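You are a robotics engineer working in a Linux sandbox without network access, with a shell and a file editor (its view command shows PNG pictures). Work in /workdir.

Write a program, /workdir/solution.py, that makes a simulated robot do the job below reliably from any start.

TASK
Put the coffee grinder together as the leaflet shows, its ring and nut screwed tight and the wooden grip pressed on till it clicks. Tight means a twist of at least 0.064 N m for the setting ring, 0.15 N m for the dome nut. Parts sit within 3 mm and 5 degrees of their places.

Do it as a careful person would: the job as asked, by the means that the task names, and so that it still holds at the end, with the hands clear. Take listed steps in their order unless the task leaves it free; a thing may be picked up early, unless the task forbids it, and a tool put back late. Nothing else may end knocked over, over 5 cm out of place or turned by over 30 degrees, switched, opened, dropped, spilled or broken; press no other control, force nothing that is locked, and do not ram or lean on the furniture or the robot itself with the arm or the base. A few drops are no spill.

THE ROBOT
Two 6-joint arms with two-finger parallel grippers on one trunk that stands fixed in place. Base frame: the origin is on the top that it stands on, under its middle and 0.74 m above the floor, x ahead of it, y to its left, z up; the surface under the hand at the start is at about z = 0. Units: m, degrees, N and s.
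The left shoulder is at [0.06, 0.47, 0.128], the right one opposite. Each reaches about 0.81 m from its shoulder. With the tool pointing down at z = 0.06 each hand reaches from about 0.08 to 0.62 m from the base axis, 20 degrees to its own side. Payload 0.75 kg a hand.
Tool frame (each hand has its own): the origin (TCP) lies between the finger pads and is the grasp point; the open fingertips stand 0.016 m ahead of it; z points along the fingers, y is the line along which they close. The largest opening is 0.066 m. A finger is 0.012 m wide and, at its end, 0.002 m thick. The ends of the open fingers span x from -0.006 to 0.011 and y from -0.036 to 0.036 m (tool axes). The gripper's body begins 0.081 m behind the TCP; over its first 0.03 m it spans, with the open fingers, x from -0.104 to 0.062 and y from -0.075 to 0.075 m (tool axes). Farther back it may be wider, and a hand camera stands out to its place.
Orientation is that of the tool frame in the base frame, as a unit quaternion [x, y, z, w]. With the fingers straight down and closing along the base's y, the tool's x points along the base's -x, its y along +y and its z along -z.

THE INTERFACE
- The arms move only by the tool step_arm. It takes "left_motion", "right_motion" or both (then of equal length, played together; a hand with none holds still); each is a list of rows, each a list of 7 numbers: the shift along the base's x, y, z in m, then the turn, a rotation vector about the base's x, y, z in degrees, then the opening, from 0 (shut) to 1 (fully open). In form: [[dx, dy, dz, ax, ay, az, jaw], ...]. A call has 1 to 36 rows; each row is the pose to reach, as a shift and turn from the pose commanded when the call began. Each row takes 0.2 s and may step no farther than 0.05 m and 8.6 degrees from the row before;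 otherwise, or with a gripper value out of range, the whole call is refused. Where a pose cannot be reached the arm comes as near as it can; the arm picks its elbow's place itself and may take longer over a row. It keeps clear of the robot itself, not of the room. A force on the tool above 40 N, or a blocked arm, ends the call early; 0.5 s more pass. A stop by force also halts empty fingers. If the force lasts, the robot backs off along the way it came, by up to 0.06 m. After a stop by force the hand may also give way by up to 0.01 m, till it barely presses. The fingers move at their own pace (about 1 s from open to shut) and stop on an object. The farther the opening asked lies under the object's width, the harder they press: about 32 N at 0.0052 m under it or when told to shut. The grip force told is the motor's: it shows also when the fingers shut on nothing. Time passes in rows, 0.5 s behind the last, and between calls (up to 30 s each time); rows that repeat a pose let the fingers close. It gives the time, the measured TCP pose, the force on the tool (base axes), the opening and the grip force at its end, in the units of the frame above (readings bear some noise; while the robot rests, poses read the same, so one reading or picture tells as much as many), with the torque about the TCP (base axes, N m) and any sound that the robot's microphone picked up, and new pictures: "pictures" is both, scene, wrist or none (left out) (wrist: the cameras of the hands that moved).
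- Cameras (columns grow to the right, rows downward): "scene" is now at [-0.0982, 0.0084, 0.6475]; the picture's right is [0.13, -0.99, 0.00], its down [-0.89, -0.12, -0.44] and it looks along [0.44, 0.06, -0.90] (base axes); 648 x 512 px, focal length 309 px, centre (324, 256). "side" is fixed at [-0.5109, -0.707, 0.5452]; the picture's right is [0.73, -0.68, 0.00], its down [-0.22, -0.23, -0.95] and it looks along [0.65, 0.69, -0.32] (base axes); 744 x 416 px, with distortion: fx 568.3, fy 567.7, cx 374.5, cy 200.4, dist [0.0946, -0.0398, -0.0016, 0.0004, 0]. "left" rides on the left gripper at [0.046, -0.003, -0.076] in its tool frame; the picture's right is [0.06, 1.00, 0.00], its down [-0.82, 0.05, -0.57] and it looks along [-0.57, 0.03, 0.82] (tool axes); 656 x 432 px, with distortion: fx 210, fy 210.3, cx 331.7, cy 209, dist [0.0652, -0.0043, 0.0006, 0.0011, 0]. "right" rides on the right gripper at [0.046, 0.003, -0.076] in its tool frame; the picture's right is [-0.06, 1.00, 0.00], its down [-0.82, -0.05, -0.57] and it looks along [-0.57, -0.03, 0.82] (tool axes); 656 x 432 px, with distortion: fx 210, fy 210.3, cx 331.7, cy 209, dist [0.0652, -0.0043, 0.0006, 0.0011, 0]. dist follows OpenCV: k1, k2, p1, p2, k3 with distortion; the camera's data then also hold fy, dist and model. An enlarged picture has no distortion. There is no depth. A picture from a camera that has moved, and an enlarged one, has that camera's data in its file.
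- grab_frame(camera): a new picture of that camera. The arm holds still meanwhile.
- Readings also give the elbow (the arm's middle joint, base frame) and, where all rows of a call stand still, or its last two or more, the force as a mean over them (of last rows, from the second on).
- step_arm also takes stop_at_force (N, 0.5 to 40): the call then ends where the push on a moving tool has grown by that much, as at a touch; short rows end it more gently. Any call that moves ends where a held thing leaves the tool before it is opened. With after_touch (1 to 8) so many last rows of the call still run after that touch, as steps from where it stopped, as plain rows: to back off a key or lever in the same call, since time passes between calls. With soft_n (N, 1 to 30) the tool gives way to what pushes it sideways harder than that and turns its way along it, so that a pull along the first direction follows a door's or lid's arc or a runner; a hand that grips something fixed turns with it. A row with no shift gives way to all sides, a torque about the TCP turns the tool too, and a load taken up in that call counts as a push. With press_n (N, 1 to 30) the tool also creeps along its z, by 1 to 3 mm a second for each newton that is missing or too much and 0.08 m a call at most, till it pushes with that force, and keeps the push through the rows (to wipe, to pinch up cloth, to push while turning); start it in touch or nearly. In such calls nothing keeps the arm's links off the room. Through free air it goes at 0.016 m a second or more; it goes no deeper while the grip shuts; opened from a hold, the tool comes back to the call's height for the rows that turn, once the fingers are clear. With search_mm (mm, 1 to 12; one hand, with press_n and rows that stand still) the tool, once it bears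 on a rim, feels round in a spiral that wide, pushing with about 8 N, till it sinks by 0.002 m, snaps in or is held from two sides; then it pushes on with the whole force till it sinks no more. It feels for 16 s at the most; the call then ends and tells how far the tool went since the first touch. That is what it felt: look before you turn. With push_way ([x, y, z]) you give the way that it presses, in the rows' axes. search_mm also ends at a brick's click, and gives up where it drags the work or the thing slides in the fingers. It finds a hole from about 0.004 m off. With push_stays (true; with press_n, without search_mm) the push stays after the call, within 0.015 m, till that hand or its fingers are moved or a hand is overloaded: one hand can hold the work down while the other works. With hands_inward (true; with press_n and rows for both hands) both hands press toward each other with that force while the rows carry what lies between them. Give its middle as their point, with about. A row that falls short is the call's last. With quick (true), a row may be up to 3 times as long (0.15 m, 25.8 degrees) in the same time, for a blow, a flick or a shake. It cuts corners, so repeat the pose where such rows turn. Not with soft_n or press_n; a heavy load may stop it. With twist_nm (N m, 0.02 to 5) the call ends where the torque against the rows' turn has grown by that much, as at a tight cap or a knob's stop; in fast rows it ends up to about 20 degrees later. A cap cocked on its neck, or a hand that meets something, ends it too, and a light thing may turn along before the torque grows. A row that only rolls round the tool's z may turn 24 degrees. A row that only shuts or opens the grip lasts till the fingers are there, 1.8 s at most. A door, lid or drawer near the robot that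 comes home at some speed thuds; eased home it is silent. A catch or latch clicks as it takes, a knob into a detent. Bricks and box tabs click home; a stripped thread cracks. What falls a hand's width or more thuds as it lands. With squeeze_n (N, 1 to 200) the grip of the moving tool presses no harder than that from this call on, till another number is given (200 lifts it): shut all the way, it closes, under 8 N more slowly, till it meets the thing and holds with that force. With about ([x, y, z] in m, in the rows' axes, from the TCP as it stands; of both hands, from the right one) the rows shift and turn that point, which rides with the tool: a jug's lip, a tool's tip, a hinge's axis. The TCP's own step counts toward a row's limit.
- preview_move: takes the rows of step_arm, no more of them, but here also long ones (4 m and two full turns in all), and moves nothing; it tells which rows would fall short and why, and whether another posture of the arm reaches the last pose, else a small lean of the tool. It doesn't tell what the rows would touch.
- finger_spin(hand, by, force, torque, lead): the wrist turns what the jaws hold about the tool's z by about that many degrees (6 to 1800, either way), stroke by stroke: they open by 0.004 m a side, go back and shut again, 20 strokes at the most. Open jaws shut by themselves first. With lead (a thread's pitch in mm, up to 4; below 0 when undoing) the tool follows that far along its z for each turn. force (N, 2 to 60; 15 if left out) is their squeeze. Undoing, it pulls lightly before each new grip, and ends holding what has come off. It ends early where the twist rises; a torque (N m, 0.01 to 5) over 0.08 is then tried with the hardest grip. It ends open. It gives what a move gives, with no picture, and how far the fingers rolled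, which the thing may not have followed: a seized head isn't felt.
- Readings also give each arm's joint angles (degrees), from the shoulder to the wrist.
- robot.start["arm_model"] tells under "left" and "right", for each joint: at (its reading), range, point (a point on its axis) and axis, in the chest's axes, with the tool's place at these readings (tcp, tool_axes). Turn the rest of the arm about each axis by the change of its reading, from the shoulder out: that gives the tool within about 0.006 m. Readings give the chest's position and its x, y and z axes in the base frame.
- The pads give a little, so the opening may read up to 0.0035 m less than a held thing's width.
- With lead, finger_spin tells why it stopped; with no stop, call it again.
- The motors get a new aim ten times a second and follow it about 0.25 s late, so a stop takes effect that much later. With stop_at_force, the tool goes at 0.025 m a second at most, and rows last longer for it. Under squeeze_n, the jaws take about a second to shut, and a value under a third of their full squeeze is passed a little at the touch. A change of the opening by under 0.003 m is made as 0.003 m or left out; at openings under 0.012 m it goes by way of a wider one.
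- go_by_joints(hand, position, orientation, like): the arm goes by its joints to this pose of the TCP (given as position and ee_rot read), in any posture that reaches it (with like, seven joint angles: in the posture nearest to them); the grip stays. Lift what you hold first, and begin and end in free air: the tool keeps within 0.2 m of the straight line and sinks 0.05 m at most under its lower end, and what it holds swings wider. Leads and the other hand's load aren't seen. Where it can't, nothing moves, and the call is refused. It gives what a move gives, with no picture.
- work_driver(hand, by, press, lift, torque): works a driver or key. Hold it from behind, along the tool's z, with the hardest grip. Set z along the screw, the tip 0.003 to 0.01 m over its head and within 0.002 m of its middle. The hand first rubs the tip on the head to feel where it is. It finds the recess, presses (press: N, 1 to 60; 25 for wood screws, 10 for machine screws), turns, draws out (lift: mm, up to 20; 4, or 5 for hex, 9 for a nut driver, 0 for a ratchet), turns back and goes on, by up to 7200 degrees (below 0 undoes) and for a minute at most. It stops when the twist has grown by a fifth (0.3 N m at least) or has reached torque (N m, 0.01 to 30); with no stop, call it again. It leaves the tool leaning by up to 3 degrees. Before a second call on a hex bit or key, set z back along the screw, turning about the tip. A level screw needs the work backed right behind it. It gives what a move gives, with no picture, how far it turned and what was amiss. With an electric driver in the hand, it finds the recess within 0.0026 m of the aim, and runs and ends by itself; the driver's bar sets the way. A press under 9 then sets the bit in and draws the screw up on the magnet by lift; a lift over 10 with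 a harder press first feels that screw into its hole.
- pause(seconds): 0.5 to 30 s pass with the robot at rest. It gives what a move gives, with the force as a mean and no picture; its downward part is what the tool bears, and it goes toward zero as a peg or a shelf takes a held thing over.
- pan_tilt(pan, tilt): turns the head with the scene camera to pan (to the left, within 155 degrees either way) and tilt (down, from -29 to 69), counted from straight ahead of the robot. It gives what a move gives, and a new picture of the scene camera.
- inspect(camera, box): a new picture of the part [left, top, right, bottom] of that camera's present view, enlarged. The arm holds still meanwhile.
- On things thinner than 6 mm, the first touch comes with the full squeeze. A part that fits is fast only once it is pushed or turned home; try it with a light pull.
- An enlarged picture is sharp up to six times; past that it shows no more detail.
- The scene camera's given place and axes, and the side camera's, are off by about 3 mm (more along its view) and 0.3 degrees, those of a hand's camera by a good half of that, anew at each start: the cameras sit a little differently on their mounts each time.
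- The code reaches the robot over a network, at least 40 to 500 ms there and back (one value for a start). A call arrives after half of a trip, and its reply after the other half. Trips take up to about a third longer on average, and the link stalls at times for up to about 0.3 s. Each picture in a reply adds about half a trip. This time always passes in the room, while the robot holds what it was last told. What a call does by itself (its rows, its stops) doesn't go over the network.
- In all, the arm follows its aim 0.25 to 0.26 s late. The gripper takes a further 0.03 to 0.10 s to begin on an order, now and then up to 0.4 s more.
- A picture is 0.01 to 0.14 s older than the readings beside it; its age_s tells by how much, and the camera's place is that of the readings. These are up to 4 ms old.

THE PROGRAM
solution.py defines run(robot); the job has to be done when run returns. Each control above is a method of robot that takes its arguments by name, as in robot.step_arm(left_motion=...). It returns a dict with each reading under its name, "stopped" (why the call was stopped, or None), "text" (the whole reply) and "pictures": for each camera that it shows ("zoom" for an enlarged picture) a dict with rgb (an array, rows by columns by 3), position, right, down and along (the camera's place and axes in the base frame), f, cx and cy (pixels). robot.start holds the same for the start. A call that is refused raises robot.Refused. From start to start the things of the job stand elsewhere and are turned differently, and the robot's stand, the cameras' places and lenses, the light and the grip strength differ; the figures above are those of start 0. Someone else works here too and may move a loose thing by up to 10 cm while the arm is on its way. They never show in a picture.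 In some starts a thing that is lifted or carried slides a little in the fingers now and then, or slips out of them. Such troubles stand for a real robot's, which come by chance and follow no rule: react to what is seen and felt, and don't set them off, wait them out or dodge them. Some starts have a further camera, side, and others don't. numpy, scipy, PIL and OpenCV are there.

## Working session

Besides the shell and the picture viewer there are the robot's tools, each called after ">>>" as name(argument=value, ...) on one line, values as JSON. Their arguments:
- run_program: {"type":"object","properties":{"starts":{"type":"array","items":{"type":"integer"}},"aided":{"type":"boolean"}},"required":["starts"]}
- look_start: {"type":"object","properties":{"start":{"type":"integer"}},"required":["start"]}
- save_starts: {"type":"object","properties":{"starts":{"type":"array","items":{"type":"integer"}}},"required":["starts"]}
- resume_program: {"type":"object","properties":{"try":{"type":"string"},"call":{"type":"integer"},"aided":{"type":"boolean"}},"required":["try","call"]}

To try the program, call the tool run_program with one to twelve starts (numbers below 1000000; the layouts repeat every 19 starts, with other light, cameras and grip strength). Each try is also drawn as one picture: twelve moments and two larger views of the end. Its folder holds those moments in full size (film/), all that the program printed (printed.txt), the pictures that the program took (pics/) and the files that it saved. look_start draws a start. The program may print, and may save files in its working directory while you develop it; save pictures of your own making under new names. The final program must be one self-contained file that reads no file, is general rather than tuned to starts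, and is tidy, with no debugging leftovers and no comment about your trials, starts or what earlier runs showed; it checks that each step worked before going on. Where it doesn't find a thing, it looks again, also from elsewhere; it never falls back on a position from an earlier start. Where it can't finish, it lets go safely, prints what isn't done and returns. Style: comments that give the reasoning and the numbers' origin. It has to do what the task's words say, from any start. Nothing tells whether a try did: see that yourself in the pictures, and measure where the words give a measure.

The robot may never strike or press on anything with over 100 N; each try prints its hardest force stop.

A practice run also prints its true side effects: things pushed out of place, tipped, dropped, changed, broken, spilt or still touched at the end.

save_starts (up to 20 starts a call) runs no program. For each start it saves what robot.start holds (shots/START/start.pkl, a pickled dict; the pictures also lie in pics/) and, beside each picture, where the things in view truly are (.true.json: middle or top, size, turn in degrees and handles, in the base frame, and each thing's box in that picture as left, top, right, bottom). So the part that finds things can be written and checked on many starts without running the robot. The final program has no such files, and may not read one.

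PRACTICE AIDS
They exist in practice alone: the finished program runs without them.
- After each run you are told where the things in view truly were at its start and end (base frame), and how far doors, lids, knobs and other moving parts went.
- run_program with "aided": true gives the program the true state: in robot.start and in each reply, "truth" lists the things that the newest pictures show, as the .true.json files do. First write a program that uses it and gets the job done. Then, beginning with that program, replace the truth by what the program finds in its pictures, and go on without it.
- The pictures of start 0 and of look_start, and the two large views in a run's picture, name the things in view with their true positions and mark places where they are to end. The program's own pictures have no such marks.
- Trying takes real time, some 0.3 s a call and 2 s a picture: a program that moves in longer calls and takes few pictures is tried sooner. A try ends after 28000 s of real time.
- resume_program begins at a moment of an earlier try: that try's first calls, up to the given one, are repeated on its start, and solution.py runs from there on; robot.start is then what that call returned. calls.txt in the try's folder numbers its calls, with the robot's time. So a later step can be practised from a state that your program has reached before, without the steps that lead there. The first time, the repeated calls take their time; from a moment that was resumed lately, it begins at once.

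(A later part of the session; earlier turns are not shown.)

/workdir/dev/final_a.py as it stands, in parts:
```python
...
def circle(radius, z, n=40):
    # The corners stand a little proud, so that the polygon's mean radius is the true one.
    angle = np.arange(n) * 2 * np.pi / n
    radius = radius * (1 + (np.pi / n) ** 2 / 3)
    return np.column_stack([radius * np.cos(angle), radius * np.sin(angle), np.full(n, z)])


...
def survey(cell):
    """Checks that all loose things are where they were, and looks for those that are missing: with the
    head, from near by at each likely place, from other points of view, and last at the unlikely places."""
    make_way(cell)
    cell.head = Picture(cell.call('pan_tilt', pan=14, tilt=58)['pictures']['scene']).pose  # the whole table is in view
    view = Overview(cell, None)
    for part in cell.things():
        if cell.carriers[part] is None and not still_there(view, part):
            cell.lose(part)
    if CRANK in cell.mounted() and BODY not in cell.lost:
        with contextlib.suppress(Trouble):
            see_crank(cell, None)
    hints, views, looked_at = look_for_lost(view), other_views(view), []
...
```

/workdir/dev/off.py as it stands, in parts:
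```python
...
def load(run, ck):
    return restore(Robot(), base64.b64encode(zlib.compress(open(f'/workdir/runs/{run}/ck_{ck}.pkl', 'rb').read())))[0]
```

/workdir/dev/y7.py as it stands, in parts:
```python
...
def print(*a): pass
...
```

```bash
cd /workdir/runs/038_start192; sed -n '290,450p' calls.txt | awk '{printf "%s:%s:%s ", $1,$2,substr($4,1,4)} END {print ""}'; ls pics | sed -n '1,12p'; ls pics | grep -c png; cat pics/$(ls pics | grep json | sed -n '100p'); sed -n 1,168p /workdir/dev/src/60_cell.py
```

```text
290:454.4:insp 291:455.0:insp 292:455.6:insp 293:456.4:insp 294:457.1:insp 295:457.7:insp 296:458.4:insp 297:459.0:insp 298:459.7:insp 299:460.4:insp 300:466.0:step 301:468.6:step 302:468.8:insp 303:476.9:step 304:480.6:step 305:487.8:step 306:490.2:step 307:490.5:insp 308:495.7:step 309:497.1:step 310:497.4:grab 311:497.8:insp 312:498.5:insp 313:499.1:insp 314:499.8:insp 315:500.5:insp 316:501.2:insp 317:501.8:insp 318:502.4:insp 319:508.6:step 320:510.6:step 321:518.2:step 322:522.3:step 323:522.6:insp 324:530.7:step 325:534.6:step 326:541.6:step 327:543.9:step 328:544.2:insp 329:552.4:step 330:557.3:step 331:558.7:step 332:558.9:grab 333:559.4:insp 334:559.9:insp 335:560.5:insp 336:561.1:insp 337:561.7:insp 338:562.3:insp 339:562.8:insp 340:563.5:insp 341:564.0:insp 342:564.6:insp 343:570.6:step 344:572.9:step 345:573.2:grab 346:573.6:insp 347:574.3:insp 348:574.9:insp 349:575.5:insp 350:576.2:insp 351:576.9:insp 352:577.4:insp 353:578.1:insp 354:578.7:insp 355:579.5:insp 356:585.6:step 357:587.3:step 358:592.9:step 359:594.5:step 360:594.8:grab 361:595.2:insp 362:595.9:insp 363:596.6:insp 364:597.2:insp 365:597.9:insp 366:598.5:insp 367:599.2:insp 368:599.8:insp 369:600.4:insp 370:601.1:insp 371:607.0:step 372:608.6:step 373:614.2:step 374:615.4:step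 375:615.6:grab 376:616.1:insp 377:616.7:insp 378:617.4:insp 379:618.1:insp 380:618.7:insp 381:619.3:insp 382:619.9:insp 383:620.5:insp 384:620.9:insp 385:621.4:insp 386:627.3:step 387:628.5:step 388:634.1:step 389:635.2:step 390:635.5:grab 391:635.9:insp 392:636.6:insp 393:637.2:insp 394:637.9:insp 395:638.6:insp 396:639.2:insp 397:639.8:insp 398:640.5:insp 399:641.0:insp 400:641.6:insp 401:645.8:step 402:646.0:insp 403:661.2:step 404:663.9:step 405:664.1:insp 406:664.6:insp 407:699.7:step 408:703.5:step 409:704.7:pan_ 410:705.1:grab 411:705.5:insp 412:706.0:insp 413:706.5:insp 414:707.0:insp 415:707.5:insp 416:708.0:insp 417:708.4:insp 418:708.8:insp 419:709.3:insp 420:709.7:insp 421:710.2:insp 422:710.7:insp 423:733.7:pan_ 424:734.0:grab 425:734.5:insp 426:735.0:insp 427:735.5:insp 428:735.9:insp 429:736.4:insp 430:736.9:insp 431:737.3:insp 432:737.7:insp 433:738.2:insp 434:738.6:insp 435:739.1:insp 436:739.6:insp 437:763.4:pan_ 438:763.8:grab 439:764.3:insp 440:764.7:insp 441:765.2:insp 442:765.8:insp 443:766.2:insp 444:766.6:insp 445:767.1:insp 446:767.5:insp 447:768.0:insp 448:768.4:insp 449:768.9:insp 450:769.4:insp 
000_left.json
000_left.png
000_right.json
000_right.png
000_scene.json
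000_scene.png
000_side.json
000_side.png
001_zoom.json
001_zoom.png
002_zoom.json
002_zoom.png
318
{"position": [0.1871, -0.5376, 0.2889], "right": [-0.0487, -0.9982, -0.0321], "down": [-0.4562, -0.0063, 0.8899], "along": [-0.8885, 0.0581, -0.4551], "f": 1308.1, "cx": 90.0, "cy": 1246.9, "age_s": 0.039}# ---------------------------------------------------------------------------------------------
# The table, and looking at it
# ---------------------------------------------------------------------------------------------

# The robot's own bulk: the head's mast, which leans back, and the foot of each arm.
ROBOT_BLOCKS = np.array([post(54, 0, 35), post(40, 35, 80), post(26, 80, 200, x=-15), post(28, 200, 330, x=-45)]
                        + [b for y in (470, -470) for b in (post(100, 0, 20, 60, y), post(72, 20, 175, 60, y), block(-140, 0, y - 55, y + 55, 0, 75))])
# The robot's guard keeps a hand farther from the arms' feet than their bulk does (mapped with preview_move).
GUARDED = np.array([b for y in (470, -470) for b in (post(120, 0, 60, 60, y), post(104, 60, 93, 60, y))])
TABLE = 'table'


def block_distance(points, blocks):
    """From points to the nearest of the blocks; negative inside."""
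    beyond = np.abs(points[..., None, :] - blocks[:, :3]) - blocks[:, 3:6]
    flat = beyond[..., :2] + blocks[:, 6:]
    flat = norm(np.maximum(flat, 0), axis=-1) + np.minimum(flat.max(axis=-1), 0) - blocks[:, 6]
    return (np.hypot(np.maximum(flat, 0), np.maximum(beyond[..., 2], 0)) + np.minimum(np.maximum(flat, beyond[..., 2]), 0)).min(axis=-1)


class Cell:
    """The robot with what it knows of its table."""

    def __init__(self, robot):
        self.robot, self.readings, self.belief = robot, robot.start, Belief()
        self.belief.put('scene camera', np.eye(4), spread([2, 2, 4], 0.3))
        self.lenses = {name: {key: value for key, value in data.items() if key != 'rgb'} | {'size': np.array(data['rgb'].shape[1::-1])}
                       for name, data in robot.start['pictures'].items()}
        self.head = Picture(robot.start['pictures']['scene']).pose
        self.left, self.right = self.arms = Arm(self, 'left'), Arm(self, 'right')
        self.carriers = {}  # for each part that has been found: the arm or part that its pose is counted from, or None
        self.lost = {*PARTS, BOARD}
        self.upset = {}  # for each part that went astray, and so may have fallen over: its last pose
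        self.handled = set()
        self.clutter = np.zeros((0, 7))
        self.failed = []  # grasps that went wrong, as (part, arm, the tool's axes on the part)
        self.snaps, self.fresh = 0, True

    def call(self, name, **arguments):
        reply = getattr(self.robot, name)(**arguments)
        self.snaps += 'snap' in reply['text']
        self.fresh = 'left_position' in reply
        if self.fresh:
            self.readings = reply
        return reply

    # Where things are

    def frame_of(self, thing, values=None, joints=None):
        """The pose of a part, of an arm's tool or, for None, of the room."""
        values = self.belief.values if values is None else values
        if thing is None:
            return np.eye(4)
        if thing in self.arms:
            return thing.tool((joints or {}).get(thing), values)
        return self.frame_of(self.carriers[thing], values, joints) @ values[thing]

    def note(self, part, frame, doubt):
        self.carriers[part] = None
        self.lost.discard(part)
        self.belief.put(part, frame, 0)
        self.belief.loosen(part, doubt, part.shape.middle)

    def lose(self, part):
        self.hand_over(part, None, spread(3, 3))
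        self.lost.add(part)
        self.upset[part] = self.frame_of(part)

    def things(self):
        return [part for part, carrier in self.carriers.items() if part not in self.lost and carrier not in self.lost]

    def mounted(self):
        return [part for part in PARTS if self.carriers.get(part) is BODY]

    def hand_over(self, part, carrier, doubt):
        """From now on the part rides with the carrier. The doubt, in the room's axes, is what the change adds."""
        joints = {arm: arm.joints() for arm in self.arms}
        self.belief.derive(part, lambda values: inv(self.frame_of(carrier, values, joints)) @ self.frame_of(part, values, joints))
        self.carriers[part] = carrier
        both = np.kron(np.eye(2), self.frame_of(carrier)[:3, :3])
        self.belief.loosen(part, both.T @ doubt @ both, part.hold)
        for arm in self.arms:
            arm.load = next((held for held, by in self.carriers.items() if by is arm), None)

    def presume(self, part, frame, shift, turn):
        """Takes in that the part is near a pose on its carrier, within so many mm (where it is held) and degrees."""
        self.belief.learn(lambda values: values[part] @ pose(part.hold), frame @ pose(part.hold), np.linalg.inv(spread(shift, turn)))

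    @contextlib.contextmanager
    def supposing(self, part, frame):
        """For planning as if a loose part stood elsewhere."""
        real = self.belief.values
        self.belief.values = {**real, part: frame}
        try:
            yield
        finally:
            self.belief.values = real

    def distance(self, balls, without):
        """For each set of balls the least distance to the table, the things on it and the robot."""
        points, radii = balls[..., :3], balls[..., 3]
        low, high = points.min(axis=(0, 1)) - 0.08, points.max(axis=(0, 1)) + 0.08
        near = np.all((self.clutter[:, :3] + self.clutter[:, 3:6] > low) & (self.clutter[:, :3] - self.clutter[:, 3:6] < high), axis=1)
        least = block_distance(points, np.r_[ROBOT_BLOCKS, GUARDED, self.clutter[near]])
        if TABLE not in without:
            least = np.minimum(least, points[..., 2])
        for part in self.things():
            frame, carrier = self.frame_of(part), self.carriers[part]
            middle = apply(frame, part.shape.middle)
            if part not in without and not (carrier in self.arms and carrier in without) and norm(middle - np.clip(middle, low, high)) < part.shape.reach:
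                least = np.minimum(least, block_distance(apply(inv(frame), points), part.blocks))
        for other in self.arms:
            if other not in without:
                theirs = other.balls(other.joints(), other.width())
                theirs = theirs[np.all((theirs[:, :3] > low) & (theirs[:, :3] < high), axis=1)][::-1][:120]
                if len(theirs):
                    least = np.minimum(least, (norm(points[..., None, :] - theirs[:, :3], axis=-1) - theirs[:, 3]).min(axis=-1))
        return (least - radii).min(axis=-1)

    # Looking

    def eye(self, arm, picture=None):
        """A camera's true pose as a function of the belief's values: the head's, or that on an arm."""
        if arm is None:
            given = picture.pose if picture else self.head
            return lambda values: given @ values['scene camera']
        q = self.joints_at(arm, picture)[arm]
        return lambda values: arm.tool(q, values) @ values[arm.name + ' camera']

    def joints_at(self, arm, picture):
        """Both arms' joints when a picture was taken. A hand's camera tells its arm's pose more finely than the readings do."""
        joints = {each: each.joints() for each in self.arms}
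        if arm and picture:
            joints[arm] = arm.solve(nudged(picture.pose @ inv(arm.mount), np.median(arm.picture_offsets, axis=0)))
        return joints

    def picture(self, arm, points=None, margin=0.0):
        """A picture, enlarged to the given points of the room if there are any. None if they are out of view."""
        name = arm.name if arm else 'scene'
        fresh = self.fresh
        if points is None:
            data = self.call('grab_frame', camera=name)['pictures'][name]
        else:
            lens, seen = self.lenses[name], apply(inv(self.eye(arm)(self.belief.values)), points)
            if seen[:, 2].min() < 0.01:
                return None
            flat = seen[:, :2] / seen[:, 2:]
            flat = flat * (1 + lens.get('dist', [0])[0] * np.sum(flat ** 2, axis=1, keepdims=True))
            pixels = flat * lens['f'] + (lens['cx'], lens['cy'])
            spare = margin * lens['f'] / seen[:, 2].mean() + 2
            low, high = np.maximum(pixels.min(axis=0) - spare, 0), np.minimum(pixels.max(axis=0) + spare, lens['size'])
            if np.any(high - low < 6):
                return None
            half = lens['size'] / 2 * max(1 / 6, np.max((high - low) / lens['size']))
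            middle = np.clip((low + high) / 2, half, lens['size'] - half)
            data = self.call('inspect', camera=name, box=np.round(np.r_[middle - half, middle + half]).astype(int).tolist())['pictures']['zoom']
        picture = Picture(data)
        if arm and fresh:
            arm.picture_offsets.append(gap(picture.pose @ inv(arm.mount), arm.reading()))
        return picture

    def in_front(self, part, eye, joints):
        """What may hide the part, with its pose in the camera's frame."""
        back, others = inv(eye), []
        things = [(other.shape, self.frame_of(other, None, joints)) for other in self.things() if other is not part]
        things += [(fingers(round(arm.width(), 4)), self.frame_of(arm, None, joints)) for arm in self.arms]
        middle = apply(back @ self.frame_of(part, None, joints), part.shape.middle)
        for shape, frame in things:
```

```bash
cd /workdir/runs/038_start192; cat > /tmp/m.py <<'EOF'
import sys,glob,json,numpy as np,cv2,os
d=sys.argv[1]; target=np.array(eval(sys.argv[2])); lo,hi=int(sys.argv[3]),int(sys.argv[4])
# map picture numbers -> calls
calls=[l.split() for l in open(d+'/calls.txt')]
pics=sorted(glob.glob(d+'/pics/*.png'))
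nums=sorted({int(os.path.basename(p)[:3]) for p in pics})
pc=[c for c in calls if len(c)>3 and c[3] in('inspect','grab_frame','pan_tilt')]
print(len(pc),len(nums))
out=[]
for p in pics:
    n=int(os.path.basename(p)[:3])
    if n==0: continue
    c=pc[n-1]
    if not lo<=int(c[0])<=hi: continue
    j=json.load(open(p[:-4]+'.json')); im=cv2.imread(p)
    r=target-np.array(j['position']); z=r@j['along']
    f=j.get('f',j.get('fx'))
    u,v=f*(r@j['right'])/z+j['cx'],f*(r@j['down'])/z+j['cy']
    if z>0 and 0<u<im.shape[1] and 0<v<im.shape[0] and 'zoom' in p:
        cv2.circle(im,(int(u),int(v)),4,(0,0,255),1)
        im=cv2.resize(im,(400,300),interpolation=cv2.INTER_AREA); cv2.putText(im,f'{n} c{c[0]} {c[1]}',(5,20),0,0.6,(255,0,0),2); out.append(im)
print(len(out))
out=out[:16]
while len(out)%4: out.append(out[0]*0)
cv2.imwrite('/tmp/m.png',np.vstack([np.hstack(out[i:i+4]) for i in range(0,len(out),4)]))
EOF
python3 /tmp/m.py . "[0.117,-0.134,0.012]" 0 450
```

```text
314 315Traceback (most recent call last):
  File "/tmp/m.py", line 13, in <module>
    c=pc[n-1]
      ~~^^^^^
IndexError: list index out of range
```

View /tmp/m.png

```text
The path /tmp/m.png does not exist. Please provide a valid path.
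```

```bash
cd /workdir/runs/038_start192; head -5 calls.txt; tail -3 calls.txt; ls pics | tail -4; awk '{print $4}' calls.txt | sort | uniq -c; sed -i 's/c=pc\[n-1\]/c=pc[min(n-1,len(pc)-1)]/' /tmp/m.py; python3 /tmp/m.py . "[0.117,-0.134,0.012]" 0 450
```

```text
1 0.2 s inspect
2 0.6 s inspect
3 1.8 s go_by_joints
4 6.8 s step_arm
5 9.2 s step_arm
448 768.4 s inspect
449 768.9 s inspect
450 769.4 s inspect
495_zoom.json
495_zoom.png
496_zoom.json
496_zoom.png
      2 go_by_joints
     24 grab_frame
    285 inspect
      5 pan_tilt
    134 step_arm
314 315
25
```

View /tmp/m.png

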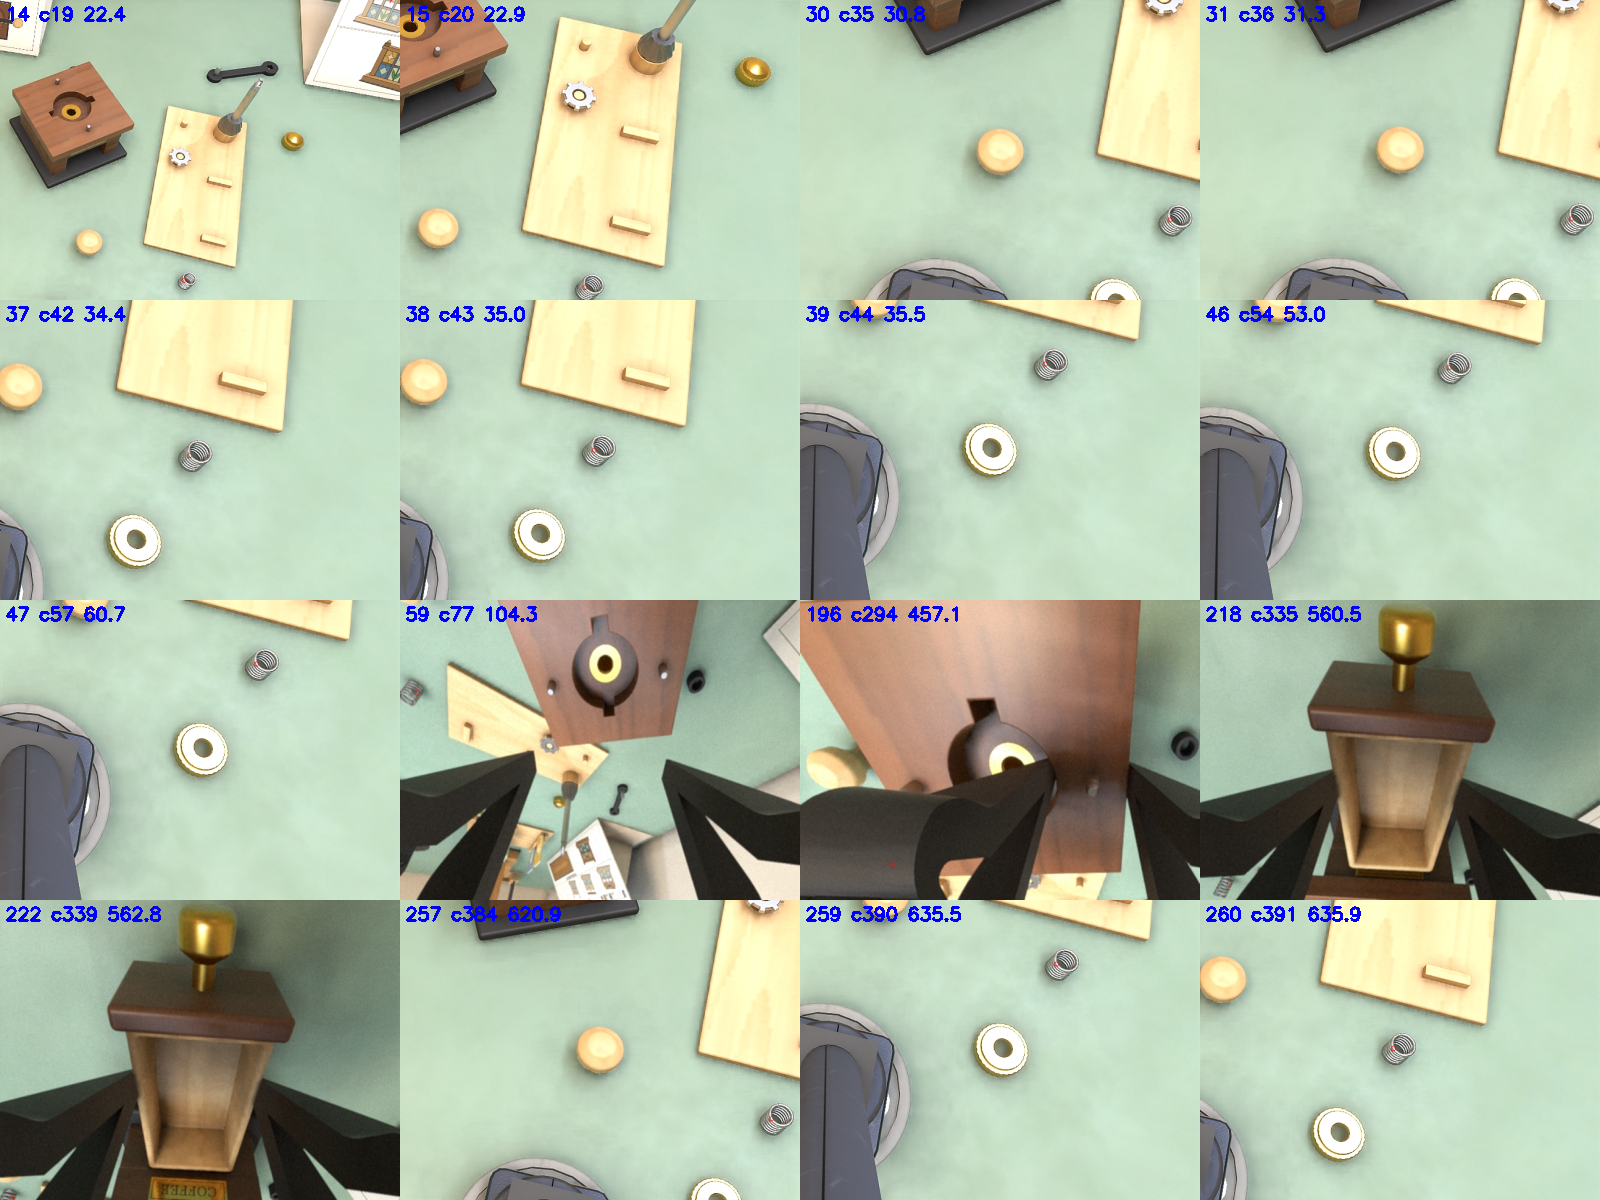

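```bash
cd /workdir/runs/038_start192; cat > /tmp/aim.py <<'EOF'
import sys,glob,json,numpy as np,os
d=sys.argv[1]; lo,hi=int(sys.argv[2]),int(sys.argv[3])
o=[]
for p in sorted(glob.glob(d+'/pics/*.json')):
    n=int(os.path.basename(p)[:3])
    if not lo<=n<=hi: continue
    j=json.load(open(p)); f=j.get('f',j.get('fx')); pos=np.array(j['position'])
    sc=pos[2]>0.6 and abs(pos[1])<0.06 and pos[0]<0
    w,h=(648,512) if sc else (656,432)
    r=np.array(j['along'])+np.array(j['right'])*(w/2-j['cx'])/f+np.array(j['down'])*(h/2-j['cy'])/f
    t=(0.012-pos[2])/r[2]; q=pos+t*r
    o.append(f"{n}{'S' if sc else 'h'}{'z' if 'zoom' in p else 'F'}({q[0]*1e3:.0f},{q[1]*1e3:.0f})")
print(' '.join(o))
EOF
python3 /tmp/aim.py . 0 500; python3 -c "
from PIL import Image; print(Image.open('pics/037_zoom.png').size)"
```

```text
0hF(486,33) 0hF(586,-488) 0SF(220,89) 0hF(460,208) 1hz(391,35) 2hz(494,-477) 10SF(294,113) 11SF(294,113) 12Sz(299,37) 13Sz(296,41) 14Sz(306,-139) 15Sz(239,-136) 16Sz(331,371) 17Sz(325,355) 18Sz(163,346) 20Sz(165,344) 21Sz(392,-191) 22Sz(392,-191) 23Sz(289,-114) 24Sz(289,-114) 25Sz(482,-227) 26Sz(458,-192) 27Sz(149,237) 28Sz(136,227) 30Sz(139,-18) 31Sz(138,-18) 32Sz(359,-258) 33Sz(351,-260) 34Sz(425,-529) 35Sz(423,-495) 36Sz(320,-593) 37Sz(122,-140) 38Sz(118,-138) 39Sz(55,-111) 41Sz(-57,-46) 42Sz(476,-289) 43Sz(425,-529) 44Sz(423,-495) 45Sz(320,-593) 46Sz(56,-109) 47Sz(53,-105) 48Sz(-57,-46) 49Sz(476,-289) 50Sz(431,118) 52Sz(647,-288) 53Sz(532,-648) 54Sz(458,-628) 55Sz(217,-568) 59hz(350,-87) 62hz(281,31) 66hz(278,47) 73hz(314,157) 76hz(276,40) 80hz(280,56) 83hF(539,277) 84hz(423,111) 85hz(410,652) 86hz(424,111) 87hz(410,653) 88hz(645,175) 89hz(395,51) 90hz(584,138) 91hz(604,219) 95hF(141,-600) 96hz(419,-744) 97hz(194,-419) 99hz(291,-606) 100hz(419,-744) 101hz(194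,-419) 102hz(291,-606) 103hz(422,-638) 104hz(376,-555) 105hz(194,-451) 109hF(22,822) 110hz(51,586) 111hz(51,586) 113hz(81,586) 114hz(111,472) 118hF(511,136) 119hz(465,-253) 120hz(223,355) 121hz(465,-253) 122hz(223,355) 123hz(515,-252) 124hz(403,62) 125hz(467,-270) 126hz(602,-247) 131hF(131,737) 132hz(418,537) 134hz(379,351) 135hz(300,654) 136hz(418,537) 137hz(379,351) 138hz(301,654) 139hz(224,653) 140hz(377,346) 141hz(447,542) 142hz(77,656) 152hF(-401,-488) 153hz(59,-566) 154hz(59,-566) 155hz(62,-470) 156hz(58,-594) 157hz(61,-526) 161hF(633,-92) 162hz(588,104) 163hz(600,133) 164hz(624,-222) 165hz(589,105) 166hz(600,134) 167hz(625,-222) 168hz(445,-287) 169hz(400,58) 170hz(624,-188) 171hz(520,-286) 177hF(-23,585) 178hz(-3,128) 179hz(221,355) 180hz(-45,728) 181hz(-28,725) 182Sz(252,7) 188hz(268,27) 190hz(264,23) 196hz(251,20) 198hz(243,55) 200hz(256,80) 206hz(272,70) 208hz(179,338) 211hz(183,335) 216hz(162,336) 218hz(238,151) 219hz(296,11) 222hz(237,153) 244hz(294,12) 245hz(282,49) 248SF(294,113) 249SF(294,113) 250Sz(297,50) 251Sz(247,-137) 252Sz(325,355) 253Sz(392,-191) 254Sz(289,-114) 255Sz(460,-192) 256Sz(135,226) 257Sz(138,-18) 258Sz(351,-260) 259Sz(53,-105) 260Sz(117,-138) 261Sz(-33,733) 262Sz(-57,-48) 263Sz(468,-285) 264Sz(425,117) 265Sz(-57,-48) 266Sz(468,-285) 267Sz(425,117) 268Sz(214,-567) 269Sz(639,-285) 270Sz(415,522) 271Sz(453,-628) 275hz(-18,733) 280hF(521,264) 281hz(424,111) 282hz(393,48) 284hz(424,110) 285hz(393,48) 286hz(402,654) 287hz(582,138) 288hz(641,173) 289hz(530,106) 292hF(138,-597) 293hz(192,-422) 294hz(412,-741) 295hz(375,-556) 296hz(192,-422) 297hz(411,-741) 298hz(375,-556) 299hz(287,-608) 300hz(194,-454) 301hz(332,-606) 305hF(30,823) 306hz(58,585) 307hz(58,585) 308hz(85,585) 311hF(137,738) 312hz(379,344) 313hz(308,652) 315hz(427,541) 316hz(379,344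) 317hz(308,653) 318hz(427,541) 319hz(227,652) 320hz(75,654) 321hz(452,539) 322hz(419,463) 327hF(637,-95) 328hz(590,103) 329hz(602,131) 330hz(622,-225) 331hz(591,104) 333hz(604,132) 334hz(623,-225) 335hz(446,-285) 336hz(400,60) 337hz(626,-200) 338hz(439,-372) 341hz(398,55) 347hz(400,28) 350hF(515,131) 351hz(468,-257) 352hz(406,60) 353hz(468,-257) 354hz(406,60) 355hz(578,535) 356hz(483,-736) 357hz(539,389) 358hz(528,-250) 364hz(395,71) 370hz(400,33) 374hF(-17,592) 375hz(-4,137) 376hz(-40,737) 377hz(2,141) 378hz(-4,137) 379hz(-39,737) 380hz(2,142) 381hz(77,815) 382hz(-1,719) 383hz(22,707) 384hz(91,751) 388hF(461,259) 389hz(392,47) 390hz(424,111) 391hz(171,583) 392hz(392,47) 393hz(424,111) 394hz(171,583) 395hz(134,573) 396hz(416,461) 397hz(634,153) 398hz(554,141) 403hF(432,-264) 404hz(382,59) 405hz(445,-268) 406hz(413,126) 407hz(383,60) 408hz(446,-268) 409hz(414,127) 410hz(331,-103) 411hz(580,130) 412hz(600,-263) 413hz(283,-119) 419hF(528,77) 420hz(395,52) 421hz(541,-288) 422hz(630,-284) 423hz(396,52) 424hz(542,-289) 425hz(631,-285) 426hz(428,111) 427hz(348,61) 428hz(334,95) 429hz(195,-262) 435hF(530,-78) 436hz(470,138) 437hz(450,-270) 438hz(590,141) 439hz(470,139) 440hz(450,-270) 441hz(591,141) 442hz(344,-168) 443hz(279,-108) 444hz(640,-172) 445hz(194,319) 447hz(364,-191) 450hz(326,-185) 451hz(326,-185) 455SF(294,113) 456SF(294,113) 457Sz(297,50) 458Sz(247,-137) 459Sz(325,355) 460Sz(392,-191) 461Sz(289,-114) 462Sz(460,-192) 463Sz(135,226) 464Sz(138,-18) 465Sz(351,-260) 466Sz(53,-105) 467Sz(118,-138) 468Sz(350,-189) 469SF(294,113) 470SF(294,113) 471Sz(297,50) 472Sz(247,-137) 473Sz(325,355) 474Sz(392,-191) 475Sz(289,-114) 476Sz(460,-192) 477Sz(134,229) 478Sz(138,-18) 479Sz(351,-260) 480Sz(53,-105) 481Sz(117,-138) 482Sz(350,-189) 483SF(294,113) 484SF(294,113) 485Sz(297,50) 486Sz(247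,-137) 487Sz(325,355) 488Sz(392,-191) 489Sz(289,-114) 490Sz(460,-192) 491Sz(134,229) 492Sz(138,-18) 493Sz(351,-260) 494Sz(53,-105) 495Sz(118,-138) 496Sz(350,-189)
(648, 512)
```

```bash
cd /workdir/dev; cat src/30_parts.py | sed -n 55,148p; cat dry.py; cat off.py | head -60
```

```text
    hub = circle(12, 0, 32)[:, :2]
    hole = onto_square(hub, 3.9)
    return [np.array([level(hole, 0), level(hub, 0), level(hub, 8), level(hole, 8), level(hole, 0)]), slab(10, 76, -5.5, 5.5, 0.3, 7.8),
            lathe([(0, 0), (10.8, 0), (10.8, 7.9), (0, 7.9)], (85, 0, 0), 32),
            lathe([(0, 7.9), (3.4, 7.9), (3.4, 23.3), (2.4, 24.8), (0, 24.8)], (85, 0, 0), 16)]


def board_solids():
    return [slab(-54.8, 54.8, -109.7, 109.7, 0, 8), lathe([(0, 8), (14.7, 8), (14.7, 28), (0, 28)], (25, 80, 0), 24),
            lathe([(0, 8), (4.3, 8), (4.3, 20), (0, 20)], (-30, 80, 0), 16), slab(10, 40, -7, 1, 8, 16), slab(10, 40, -84, -76, 8, 16)]


ALL_ROUND = np.arange(0, 360, 15)
Hold = collections.namedtuple('Hold', 'point width facings')


def post(radius, z0, z1, x=0, y=0):
    """Obstacles are upright blocks with rounded corners: middle, half size and the corners' radius."""
    return np.array([x, y, (z0 + z1) / 2, radius, radius, (z1 - z0) / 2, radius]) * MM


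def block(x0, x1, y0, y1, z0, z1):
    return np.array([(x0 + x1) / 2, (y0 + y1) / 2, (z0 + z1) / 2, (x1 - x0) / 2, (y1 - y0) / 2, (z1 - z0) / 2, 0]) * MM


class Part:
    """A thing's look and bulk, and how it is held: the point that comes between the fingertips, its
    width there, and the ways that the hand may face (degrees from the part's x; any, if none are given).
    Its seat is the height of its foot over the body's when it has been put on. After a fall it may rest at
    one of its tilts, which follow from its shape. Foot is how it is held upside down, and edges are
    holds off its middle, for when a hand has no room for the usual one. Shows is the least share
    of its outline that is found from near by; coils, knurls and bright metal hide much of it."""

    def __init__(self, name, solids, blocks, hold=(0, 0, 0), width=0, facings=ALL_ROUND, repeats=0, seat=0, tilts=(), foot=None, edges=(), shows=0.6):
        self.name, self.shape, self.blocks, self.shows = name, Shape(*solids), np.array(blocks), shows
        self.holds = [Hold(np.array(each[0]) * MM, each[1] * MM, rad(each[2])) for each in ((hold, width, facings), foot or (hold, width, facings), *edges)]
        (self.hold, self.width, self.facings), self.foot, *self.edges = self.holds
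        self.seat = seat * MM
        self.repeats = repeats  # how often it looks the same in one turn; 0 for a round part
        self.yaws = np.linspace(0, 2 * np.pi, repeats or 24, endpoint=False)
        corners = np.unique(np.round(self.shape.corners / (4 * MM)), axis=0, return_index=True)[1]
        self.hull = self.shape.corners[corners[::1 + len(corners) // 120]]
        self.height = self.shape.size[2]
        self.tilts = rad([0, *tilts])
        self.stances = [(rx if self.shape.size[0] > self.shape.size[1] + MM else ry)(tilt) for tilt in self.tilts]

    def width_at(self, grasp):
        return min(self.holds, key=lambda hold: norm(hold.point - apply(grasp, GRIP_POINT))).width

    def __repr__(self):
        return self.name


BODY = Part('grinder body', body_solids(), [block(-60, 60, -60, 60, 0, 12), block(-56, 56, -56, 56, 0, 89), post(3, 89, 98, y=40), post(3, 89, 98, y=-40)],
            (0, 40, 80), 32, (0, 180), repeats=1)
DRAWER = Part('grounds drawer', drawer_solids(), [block(-27, 27, -30, 57, 0, 34), block(-30, 30, -36, -30, 0, 41), block(-9, 9, -57, -36, 13, 31)],
              (0, -2, 28), 53.7, (90, -90), repeats=1, seat=12, edges=[((x, -30.8, 28.5), 10.8, (0, 180)) for x in (-15, 15)], shows=0.55)
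BURR = Part('ring burr', burr_solids(), [post(23, 0, 24), block(-29.5, 29.5, -4, 4, 0, 8.5)], (0, 0, 17.5), 46,
            np.r_[-60:61:15, 120:241:15], repeats=2, seat=75, tilts=(90, 180), foot=((0, 0, 14), 46, (60, -60, 120, -120)))
SHAFT = Part('burr shaft', shaft_solids(), [post(5, 0, 134), post(15, 22, 44)], (0, 0, 100), 10, repeats=4, seat=54, tilts=(96,),
             foot=((0, 0, 56), 10, ALL_ROUND), shows=0.52)
SPRING = Part('spring', [tube(6.4, 7.8, 23.5)], [post(8, 0, 24)], (0, 0, 12), 16, seat=98, tilts=(90,), shows=0.44)
HOPPER = Part('copper hopper', hopper_solids(), [post(47, 0, 46), post(11, 32, 52), post(7, 52, 60)], (0, 0, 40), 21.6, (0, 180),
              repeats=2, seat=88.8, tilts=(67, 161), foot=((0, 0, 4.5), 56, (45, -45, 135, -135)), shows=0.48)
RING = Part('setting ring', [lathe([(7.5, 0), (15.5, 0), (15.5, 10.2), (12.9, 10.2), (12.9, 13), (5.95, 13), (5.95, 10.5), (7.5, 10), (7.5, 0)], n=32)],
            [post(15.5, 0, 10), post(13, 10, 13)], (0, 0, 3.5), 31, seat=143.5, tilts=(90, 180), foot=((0, 0, 5), 31, ALL_ROUND), shows=0.53)
WASHER = Part('star washer', [tube(5.96, 11.3, 4)] + [slab(11, 14.1, -1.66, 1.66, 0, 4) @ rz(k * np.pi / 4).T for k in range(8)],
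              [post(14.2, 0, 4)], (0, 0, 0.5), 27, np.arange(8) * 45 + 22.5, repeats=8, seat=152.2, shows=0.48)
SPACER = Part('spacer', [lathe([(6.3, 0), (8.95, 0), (8.95, 12.5), (8.55, 12.9), (6.3, 12.9), (5.5, 12.1), (5.5, 0.8), (6.3, 0)], n=32)],
              [post(9, 0, 13)], (0, 0, 4.5), 18, seat=156.2, tilts=(90,))
CRANK = Part('crank', crank_solids(), [post(12, 0, 8), block(0, 85, -5.5, 5.5, 0, 8), post(11, 0, 8, x=85), post(3.5, 8, 25, x=85)],
             (40, 0, 3), 11, (0, 180), repeats=1, seat=169.3, tilts=(90, -90, 116, -116))
NUT = Part('dome nut', [lathe([(0, 9), (3.3, 9), (3.3, 0), (12.75, 0), (12.75, 11.5), (10.9, 11.5), (9.6, 15.9), (5, 18), (0, 19)], n=32)],
           [post(13, 0, 19)], (0, 0, 4), 25.5, seat=183.7, tilts=(90, 125, 155, 175), foot=((0, 0, 7), 25.5, ALL_ROUND), shows=0.57)
GRIP = Part('wooden grip', [lathe([(0, 17), (4, 17), (4, 0), (8.95, 0), (8.2, 10.8), (12.8, 15.8), (14.9, 18.9), (15.15, 27.1), (14.4, 28.8), (8, 35), (0, 36)], n=32)],
            [post(9, 0, 12), post(15.5, 12, 36)], (0, 0, 20), 30.2, seat=177.3, tilts=(73, 88, 135, 177), foot=((0, 0, 25), 30.2, ALL_ROUND))
BOARD = Part('parts board', board_solids(), [block(-55, 55, -110, 110, 0, 8), post(15, 8, 29, 25, 80), post(4.5, 8, 24, -30, 80), post(8, 8, 18, -30, 20),
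                                             post(4.5, 8, 28, -30, 20), block(10, 40, -7, 1, 8, 16), block(10, 40, -84, -76, 8, 16)], repeats=1)
PARTS = [BODY, DRAWER, BURR, SHAFT, SPRING, HOPPER, RING, WASHER, SPACER, CRANK, NUT, GRIP]


def finger_section(z, opening):
    """A finger's cross section (mm, tool frame). It is a wedge, and its inner face falls back behind the tip."""
    back = 16 - z
    inner, outer = opening / MM / 2 + 0.1 * back, opening / MM / 2 + min(0.62 + 0.48 * back, 34)
    x0, x1 = -1.5 - 0.36 * back, 8.6 + 0.19 * back + 0.5 * max(back - 60, 0)
    return np.array([(x0, inner, z), (x1, inner, z), (x1, outer, z), (x0, outer, z)])


@functools.cache
def fingers(opening, length=90):
    sections = [finger_section(16 - back, opening) for back in sorted({length, min(length, 60), 0}, reverse=True)]
    solid = np.array(sections + [np.tile(sections[-1].mean(axis=0), (4, 1))])
    return Shape(solid, (solid * [1, -1, 1])[:, ::-1])
# kinematic dry run of the plan on the true layouts:  dry.py k...
import sys, glob, pickle, time
src = '\n\n'.join(open(f).read() for f in sorted(glob.glob('/workdir/dev/src/*.py')))
exec(compile(src, 'all.py', 'exec')); open('all.py', 'w').write(src)
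from lay import T
np.set_printoptions(precision=1, suppress=True, linewidth=200)
class Robot:
    class Refused(Exception): pass
LOG = []
def log(*a): LOG.append(' '.join(str(x) for x in a))
def setq(arm, q):
    f = arm.links(q)[1]; r = arm.cell.readings
    r[arm.name + '_position'] = f[:3, 3]; r[arm.name + '_ee_rot'] = Rotation.from_matrix(f[:3, :3]).as_quat(); arm.command = f
W = {}
def follow(self, path, free=True, **k):
    q = path[-1]; cell = self.cell
    if self.load and self.load not in (BODY, DRAWER):
        f = self.tool(q) @ cell.belief.values[self.load]
        floor = self.load.seat if norm((f - cell.frame_of(BODY))[:2, 3]) < (0.01 if self.load is not GRIP else 0.09) else 0
        if f[2, 3] < floor: q = self.joints_for(shifted(self.tool(q), UP * (floor - f[2, 3])))
    if free and len(path) > 3 and sys._getframe(1).f_code.co_name == 'travel':
        r = self.room(path).min()
        if r < 0.004: log(f'[tight {r * 1000:.0f} {sys._getframe(2).f_code.co_name}]')
    setq(self, q); W['rows'] = W.get('rows', 0) + len(path) + 5
    if self.opening > 0: cell.readings[self.name + '_grip_width'] = self.opening
    return True
def grip(self, opening, squeeze=200):
    self.opening = opening = min(opening, WIDEST); f = sys._getframe(1).f_locals
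    if 'pinch' in f: self.cell.snaps = 1
    self.cell.readings[self.name + '_grip_width'] = opening or (f['width'] if 'width' in f else f['part'].width if 'part' in f else 0.021)
Arm.follow, Arm.grip, Arm.resume = follow, grip, lambda self: None
Arm.send = lambda self, frames, **k: setq(self, self.solve(frames[-1])) or True
Cell.look = lambda *a, **k: True
tell_front = lambda cell: None
def see_crank(cell, arm): cell.belief.put(CRANK, pose(UP * CRANK.seat, rz(yaw_of(cell.belief.values[CRANK]))), spread(1, 1))
def wind(arm, tight):
    q = arm.joints(); q[5] = arm.side * STROKE; setq(arm, q)
    return True
def traced(name, text):
    f = globals()[name]
    def g(*a, **k):
        t = time.time(); r = f(*a, **k); log(text(r, *a, **k)) ; return r
    globals()[name] = g
def brief(f): return f"({f[0, 3]:.2f},{f[1, 3]:.2f},{deg(yaw_of(f)):.0f})"
_c = close_on
def close_on(cell, arm, part, grasp, held):
    w = cell.frame_of(part) @ grasp; log(f"{part.name.split()[-1]}:{arm.name[0]}{deg(np.arctan2(-w[2, 0], -w[2, 2])):.0f}".replace('-0', '0') + '/' * (not np.allclose(grasp, held))); _c(cell, arm, part, grasp, held)
traced('set_down', lambda r, cell, arm, f: 'ASIDE' + brief(f) + ('' if is_upright(f) else f't{deg(lean_of(f)):.0f}'))
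traced('drag_body', lambda r, cell, arm, g, f: 'DRAG' + brief(f))
traced('spin', lambda r, cell, arm, part, *a: 'SPIN' + part.name.split()[-1])
traced('best_pinch', lambda r, cell, f: '-' if r[0] == np.inf else f'p{r[1].name[0]}{r[0]:.1f}')
def true_frame(part, t):
    F = pose(t['centre'], rz(rad(t['yaw']))); F[:3, 3] -= F[:3, :3] @ (part.shape.middle * [1, 1, 0]); F[2, 3] = t['foot_top_z'][0] if not (part is CRANK and t['tilt']) else 0.008
    return F
def make(k):
    robot = Robot(); robot.start = pickle.load(open(f'/workdir/shots/{k}/start.pkl', 'rb')); cell = Cell(robot)
    names = {p.name: p for p in PARTS + [BOARD]}; d = {**T[k], **EXTRA.get(k, {})}
    for n, t in d.items():
        if n in names: cell.note(names[n], true_frame(names[n], t), spread(0.1, 0.1))
    if BOARD not in cell.carriers: cell.note(BOARD, cell.frame_of(SHAFT) @ pose((-0.025, -0.08, -0.008)), spread(0.1, 0.1))
    cell.clutter = np.array([np.r_[t['centre'], np.abs(rz(rad(t['yaw']))) @ t['size'] / 2 + 0.01, 0] for n, t in d.items() if n not in names and 'size' in t]).reshape(-1, 7)
    return cell
EXTRA = {}
if __name__ == '__main__':
  for k in map(int, sys.argv[1:]):
    LOG.clear(); W.clear(); t0 = time.time(); cell = make(k); log(brief(cell.frame_of(BODY)))
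    try:
        make_way(cell)
        for name, step, part in STEPS: step(cell)
    except Trouble as t: log('TROUBLE', t)
    print(k, ' '.join(LOG), f"| {W['rows'] * 0.2:.0f}s cpu {time.time() - t0:.0f}", flush=True)
# offline: load source + hooks, restore a checkpoint
import sys, glob, base64, zlib, os
src = '\n\n'.join(open(f).read() for f in sorted(glob.glob('/workdir/dev/src/*.py')))
exec(compile(src, 'all.py', 'exec')); open('/workdir/dev/all.py', 'w').write(src)
os.makedirs('/tmp/off', exist_ok=True); os.chdir('/tmp/off')
exec(open('/workdir/dev/hooks.py').read())
class Robot:
    class Refused(Exception): pass
def load(run, ck):
    return restore(Robot(), base64.b64encode(zlib.compress(open(f'/workdir/runs/{run}/ck_{ck}.pkl', 'rb').read())))[0]
```

```bash
cd /workdir/dev; sed -n 1,175p src/50_arm.py
```

```text
# ---------------------------------------------------------------------------------------------
# The arms
# ---------------------------------------------------------------------------------------------

# Link lengths (m) and joint ranges from the arm model. The ranges are cut by a few degrees,
# since the aims lead the joints. The robot's guard lets a shoulder swing from -65 to 77 degrees only.
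UPPER_ARM, FOREARM, HAND = np.array([0.06, 0, 0.3]), 0.3, 0.1997
LOWEST, HIGHEST = rad([-64, -45, 27, -170, 8, -162]), rad([76.3, 66, 172, 170, 120, 162])
FOLDED = rad([-14.5, 89.3, 0, 105.2])  # the middle joints when the hand is high and near its shoulder
WIDEST = 0.066
CHANCE = np.random.default_rng(0)
GRIP_POINT = np.array([0.0025, 0, 0.0145])  # in the tool frame, just behind the middle of the fingertips
CAMERA_PLACE = {'left': (0.0465, -0.0028, -0.0761), 'right': (0.0464, 0.0028, -0.0761)}


class Trouble(Exception):
    """A step didn't go as planned. Its patience is how often the same trouble is worth another try."""
    patience = 3


class Missing(Trouble):
    """A thing isn't seen from anywhere."""
    patience = 1


def hand_at(point, facing, lean=0.0):
    """The tool's pose with the fingertips at a point, pointing down but leaning the way it faces.
    The hand's camera is at its back and looks that way."""
    axes = rz(facing) @ ry(np.pi - lean)
    return pose(point - axes @ GRIP_POINT, axes)


@functools.cache
def hand_balls(opening):
    """The hand as balls (x, y, z, radius) in the tool frame."""
    balls = []
    for z in (16, 10, 2, -8, -20, -34, -48, -62, -76):
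        corners = finger_section(z, opening)
        for x, y, _ in np.r_[corners, (corners[::2] + corners[1::2]) / 2]:
            balls += [(x, y, z, 0.04 * (16 - z)), (x, -y, z, 0.04 * (16 - z))]
    balls += [(x, y, -96, 20) for x in (-20, 20) for y in range(-63, 64, 21)]  # the rail
    balls += [(x, y, -100, 24) for x in (-85, -60, -35) for y in (-10, 10)] + [(-75, 0, -135, 30)]  # the bracket
    balls += [(46, 0, -84, 23)] + [(0, 0, z, 42) for z in (-130, -165, -200)]  # the camera and the wrist
    return np.array(balls) * MM


class Arm:
    """One arm. Its joints are read with errors of several degrees, which the belief learns; poses here are true ones."""

    def __init__(self, cell, name):
        self.cell, self.name, self.side = cell, name, -1 if name == 'left' else 1
        self.shoulder = np.array([0.06, -0.47 * self.side, 0.128])
        self.command, self.command_known = self.reading(), False
        self.opening, self.load, self.calibrated = WIDEST, None, False
        self.trim, self.trim_doubt = np.zeros((6, 2)), np.tile(np.diag(rad([0.15, 0.1]) ** 2), (6, 1, 1))
        camera = Picture(cell.robot.start['pictures'][name]).pose
        self.mount = pose(CAMERA_PLACE[name], (inv(self.reading()) @ camera)[:3, :3])
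        self.picture_offsets = [gap(camera @ inv(self.mount), self.reading())]
        cell.belief.put(name + ' joints', np.zeros(6), np.diag(rad([0.5, 0.5, 0.5, 2.5, 3, 2.5]) ** 2))
        cell.belief.put(name + ' base', np.eye(4), spread([9, 9, 4], 0.05))
        cell.belief.put(name + ' camera', self.mount, spread(1.7, 0.2))

    def __repr__(self):
        return self.name + ' hand'

    # Kinematics

    def links(self, q):
        """The elbow's place and the tool's pose."""
        heading = rz(self.side * q[0])
        elbow = self.shoulder + heading @ ry(q[1]) @ UPPER_ARM
        forearm = heading @ ry(q[1] + q[2])
        axes = forearm @ rz(self.side * q[3]) @ ry(q[4]) @ rz(self.side * q[5])
        return elbow, pose(elbow + FOREARM * forearm[:, 2] + HAND * axes[:, 2], axes)

    def solve(self, frame):
        """The joint angles for a pose, with the elbow up. Out of reach the arm is stretched."""
        wrist = frame[:3, 3] - HAND * frame[:3, 2] - self.shoulder
        upper, crook = norm(UPPER_ARM), np.arctan2(UPPER_ARM[0], UPPER_ARM[2])
        bend = np.arccos(np.clip((wrist @ wrist - upper ** 2 - FOREARM ** 2) / (2 * upper * FOREARM), -1, 1))
        rise = np.arctan2(norm(wrist[:2]), wrist[2]) - np.arctan2(FOREARM * np.sin(bend), upper + FOREARM * np.cos(bend))
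        rest = (rz(bearing(wrist)) @ ry(rise + bend)).T @ frame[:3, :3]
        return np.array([self.side * bearing(wrist), rise - crook, bend + crook, self.side * bearing(rest[:2, 2]),
                         np.arccos(np.clip(rest[2, 2], -1, 1)), self.side * np.arctan2(rest[2, 1], -rest[2, 0])])

    def reading(self):
        now = self.cell.readings
        return pose(now[self.name + '_position'], Rotation.from_quat(now[self.name + '_ee_rot']).as_matrix())

    def joints(self):
        return self.solve(self.reading())

    def width(self):
        return self.cell.readings[self.name + '_grip_width']

    def tool(self, q=None, values=None):
        values = self.cell.belief.values if values is None else values
        q = self.joints() if q is None else q
        return values[self.name + ' base'] @ self.links(q + values[self.name + ' joints'])[1]

    def joints_for(self, frame):
        values = self.cell.belief.values
        return self.solve(inv(values[self.name + ' base']) @ frame) - values[self.name + ' joints']

    def reaches(self, frame):
        q = self.joints_for(frame)
        return bool(np.all((q > LOWEST) & (q < HIGHEST)))

    def balls(self, q, opening, load=None):
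        """The forearm, the hand and what it holds (a part and its pose in the hand) as balls in the room."""
        balls = hand_balls(round(opening, 3))
        if load:
            balls = np.r_[balls, np.column_stack([apply(load[1], load[0].hull), np.zeros(len(load[0].hull))])]
        tool, elbow = self.tool(q), self.links(q)[0]
        forearm = np.linspace(apply(tool, (0, 0, -HAND)), elbow, 7)[1:]
        return np.r_[np.column_stack([apply(tool, balls[:, :3]), balls[:, 3]]), np.column_stack([forearm, np.full(6, 0.032)])]

    def carried(self):
        return (self.load, self.cell.belief.values[self.load]) if self.load else None

    # Motion

    def lag(self, q, ways):
        """How far each joint comes to rest from its aim after moving up (1), down (-1) or not at all.
        Sag and friction grow with the weight on the shoulder and the elbow; the trim is learned on the way."""
        out = 0.06 * np.cos(q[1]) + 0.3 * np.sin(q[1]) + 0.3 * np.sin(q[1] + q[2])
        fore = 0.3 * np.sin(q[1] + q[2])
        sag = rad([0, 0.33 + 1.95 * out, 1.3 * fore, 0, 0, 0])
        friction = rad([0.18, 0.17 + 1.95 * out, 0.12 + 1.1 * fore, 0.17, 0.28, 0.25])
        return sag + self.trim[:, 0] - ways * (friction + self.trim[:, 1])

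    def send(self, frames, **options):
        """Commands the poses in turn. Tells whether the arm went through them all."""
        dense = [self.command]
        for frame in frames:
            start, step = dense[-1], gap(dense[-1], frame)
            count = int(max(norm(step[:3]) / 0.048, norm(step[3:]) / rad(8.4))) + 1
            dense += [nudged(start, step * (k + 1) / count) for k in range(count)]
        for first in range(1, len(dense), 21):  # less than half a turn in one call
            chunk = dense[first:first + 21]
            steps = [gap(self.command, frame) for frame in chunk]
            rows = [[*step[:3].tolist(), *deg(step[3:]).tolist(), float(self.opening / WIDEST)] for step in steps]
            reply = self.cell.call('step_arm', **{self.name + '_motion': rows}, **options)
            self.command = chunk[-1]
            if self.load and self.width() < self.load.width_at(inv(self.carried()[1])) / 3:
                self.command, self.command_known, part = self.reading(), False, self.load
                self.cell.lose(part)
                raise Trouble(f'the {part} has slipped out of the fingers')
            if reply['stopped'] or 'out of reach' in reply['text']:
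                self.command, self.command_known = self.reading(), False
                return False
            if 'press_n' in options:
                self.command, self.command_known = self.reading(), False
        return True

    def follow(self, path, free=True, **options):
        """Takes the joints along a path, each aim leading its joint by the lag. At the end the aims
        go to where the joints carry no friction, or they would creep on."""
        start = at = self.joints()
        ways, aims = np.zeros(6), []
        for q in path:
            moves = np.abs(q - at) > rad(0.05)
            ways, at = np.where(moves, np.sign(q - at), ways), np.where(moves, q, at)
            aims.append(at - self.lag(at, ways))
        aims += [aims[-1]] * 2 + [at - self.lag(at, 0)]
        done = self.send([self.links(q)[1] for q in aims], **options)
        self.trim_doubt += np.diag(rad([0.02, 0.015]) ** 2) * (1 + 30 * np.abs(at - start)[1:3].sum())
        if done and free:
            # A Kalman step for each joint that was to move; every move also ends 0.12 degrees off at random.
            slope = np.column_stack([np.abs(ways), -ways])
            shared = np.einsum('jab,jb->ja', self.trim_doubt, slope)
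            gain = shared / (np.sum(shared * slope, axis=1, keepdims=True) + rad(0.12) ** 2)
            self.trim += gain * np.clip(self.joints() - at, -rad(0.8), rad(0.8))[:, None]
            self.trim_doubt -= gain[:, :, None] * shared[:, None]
        return done
```

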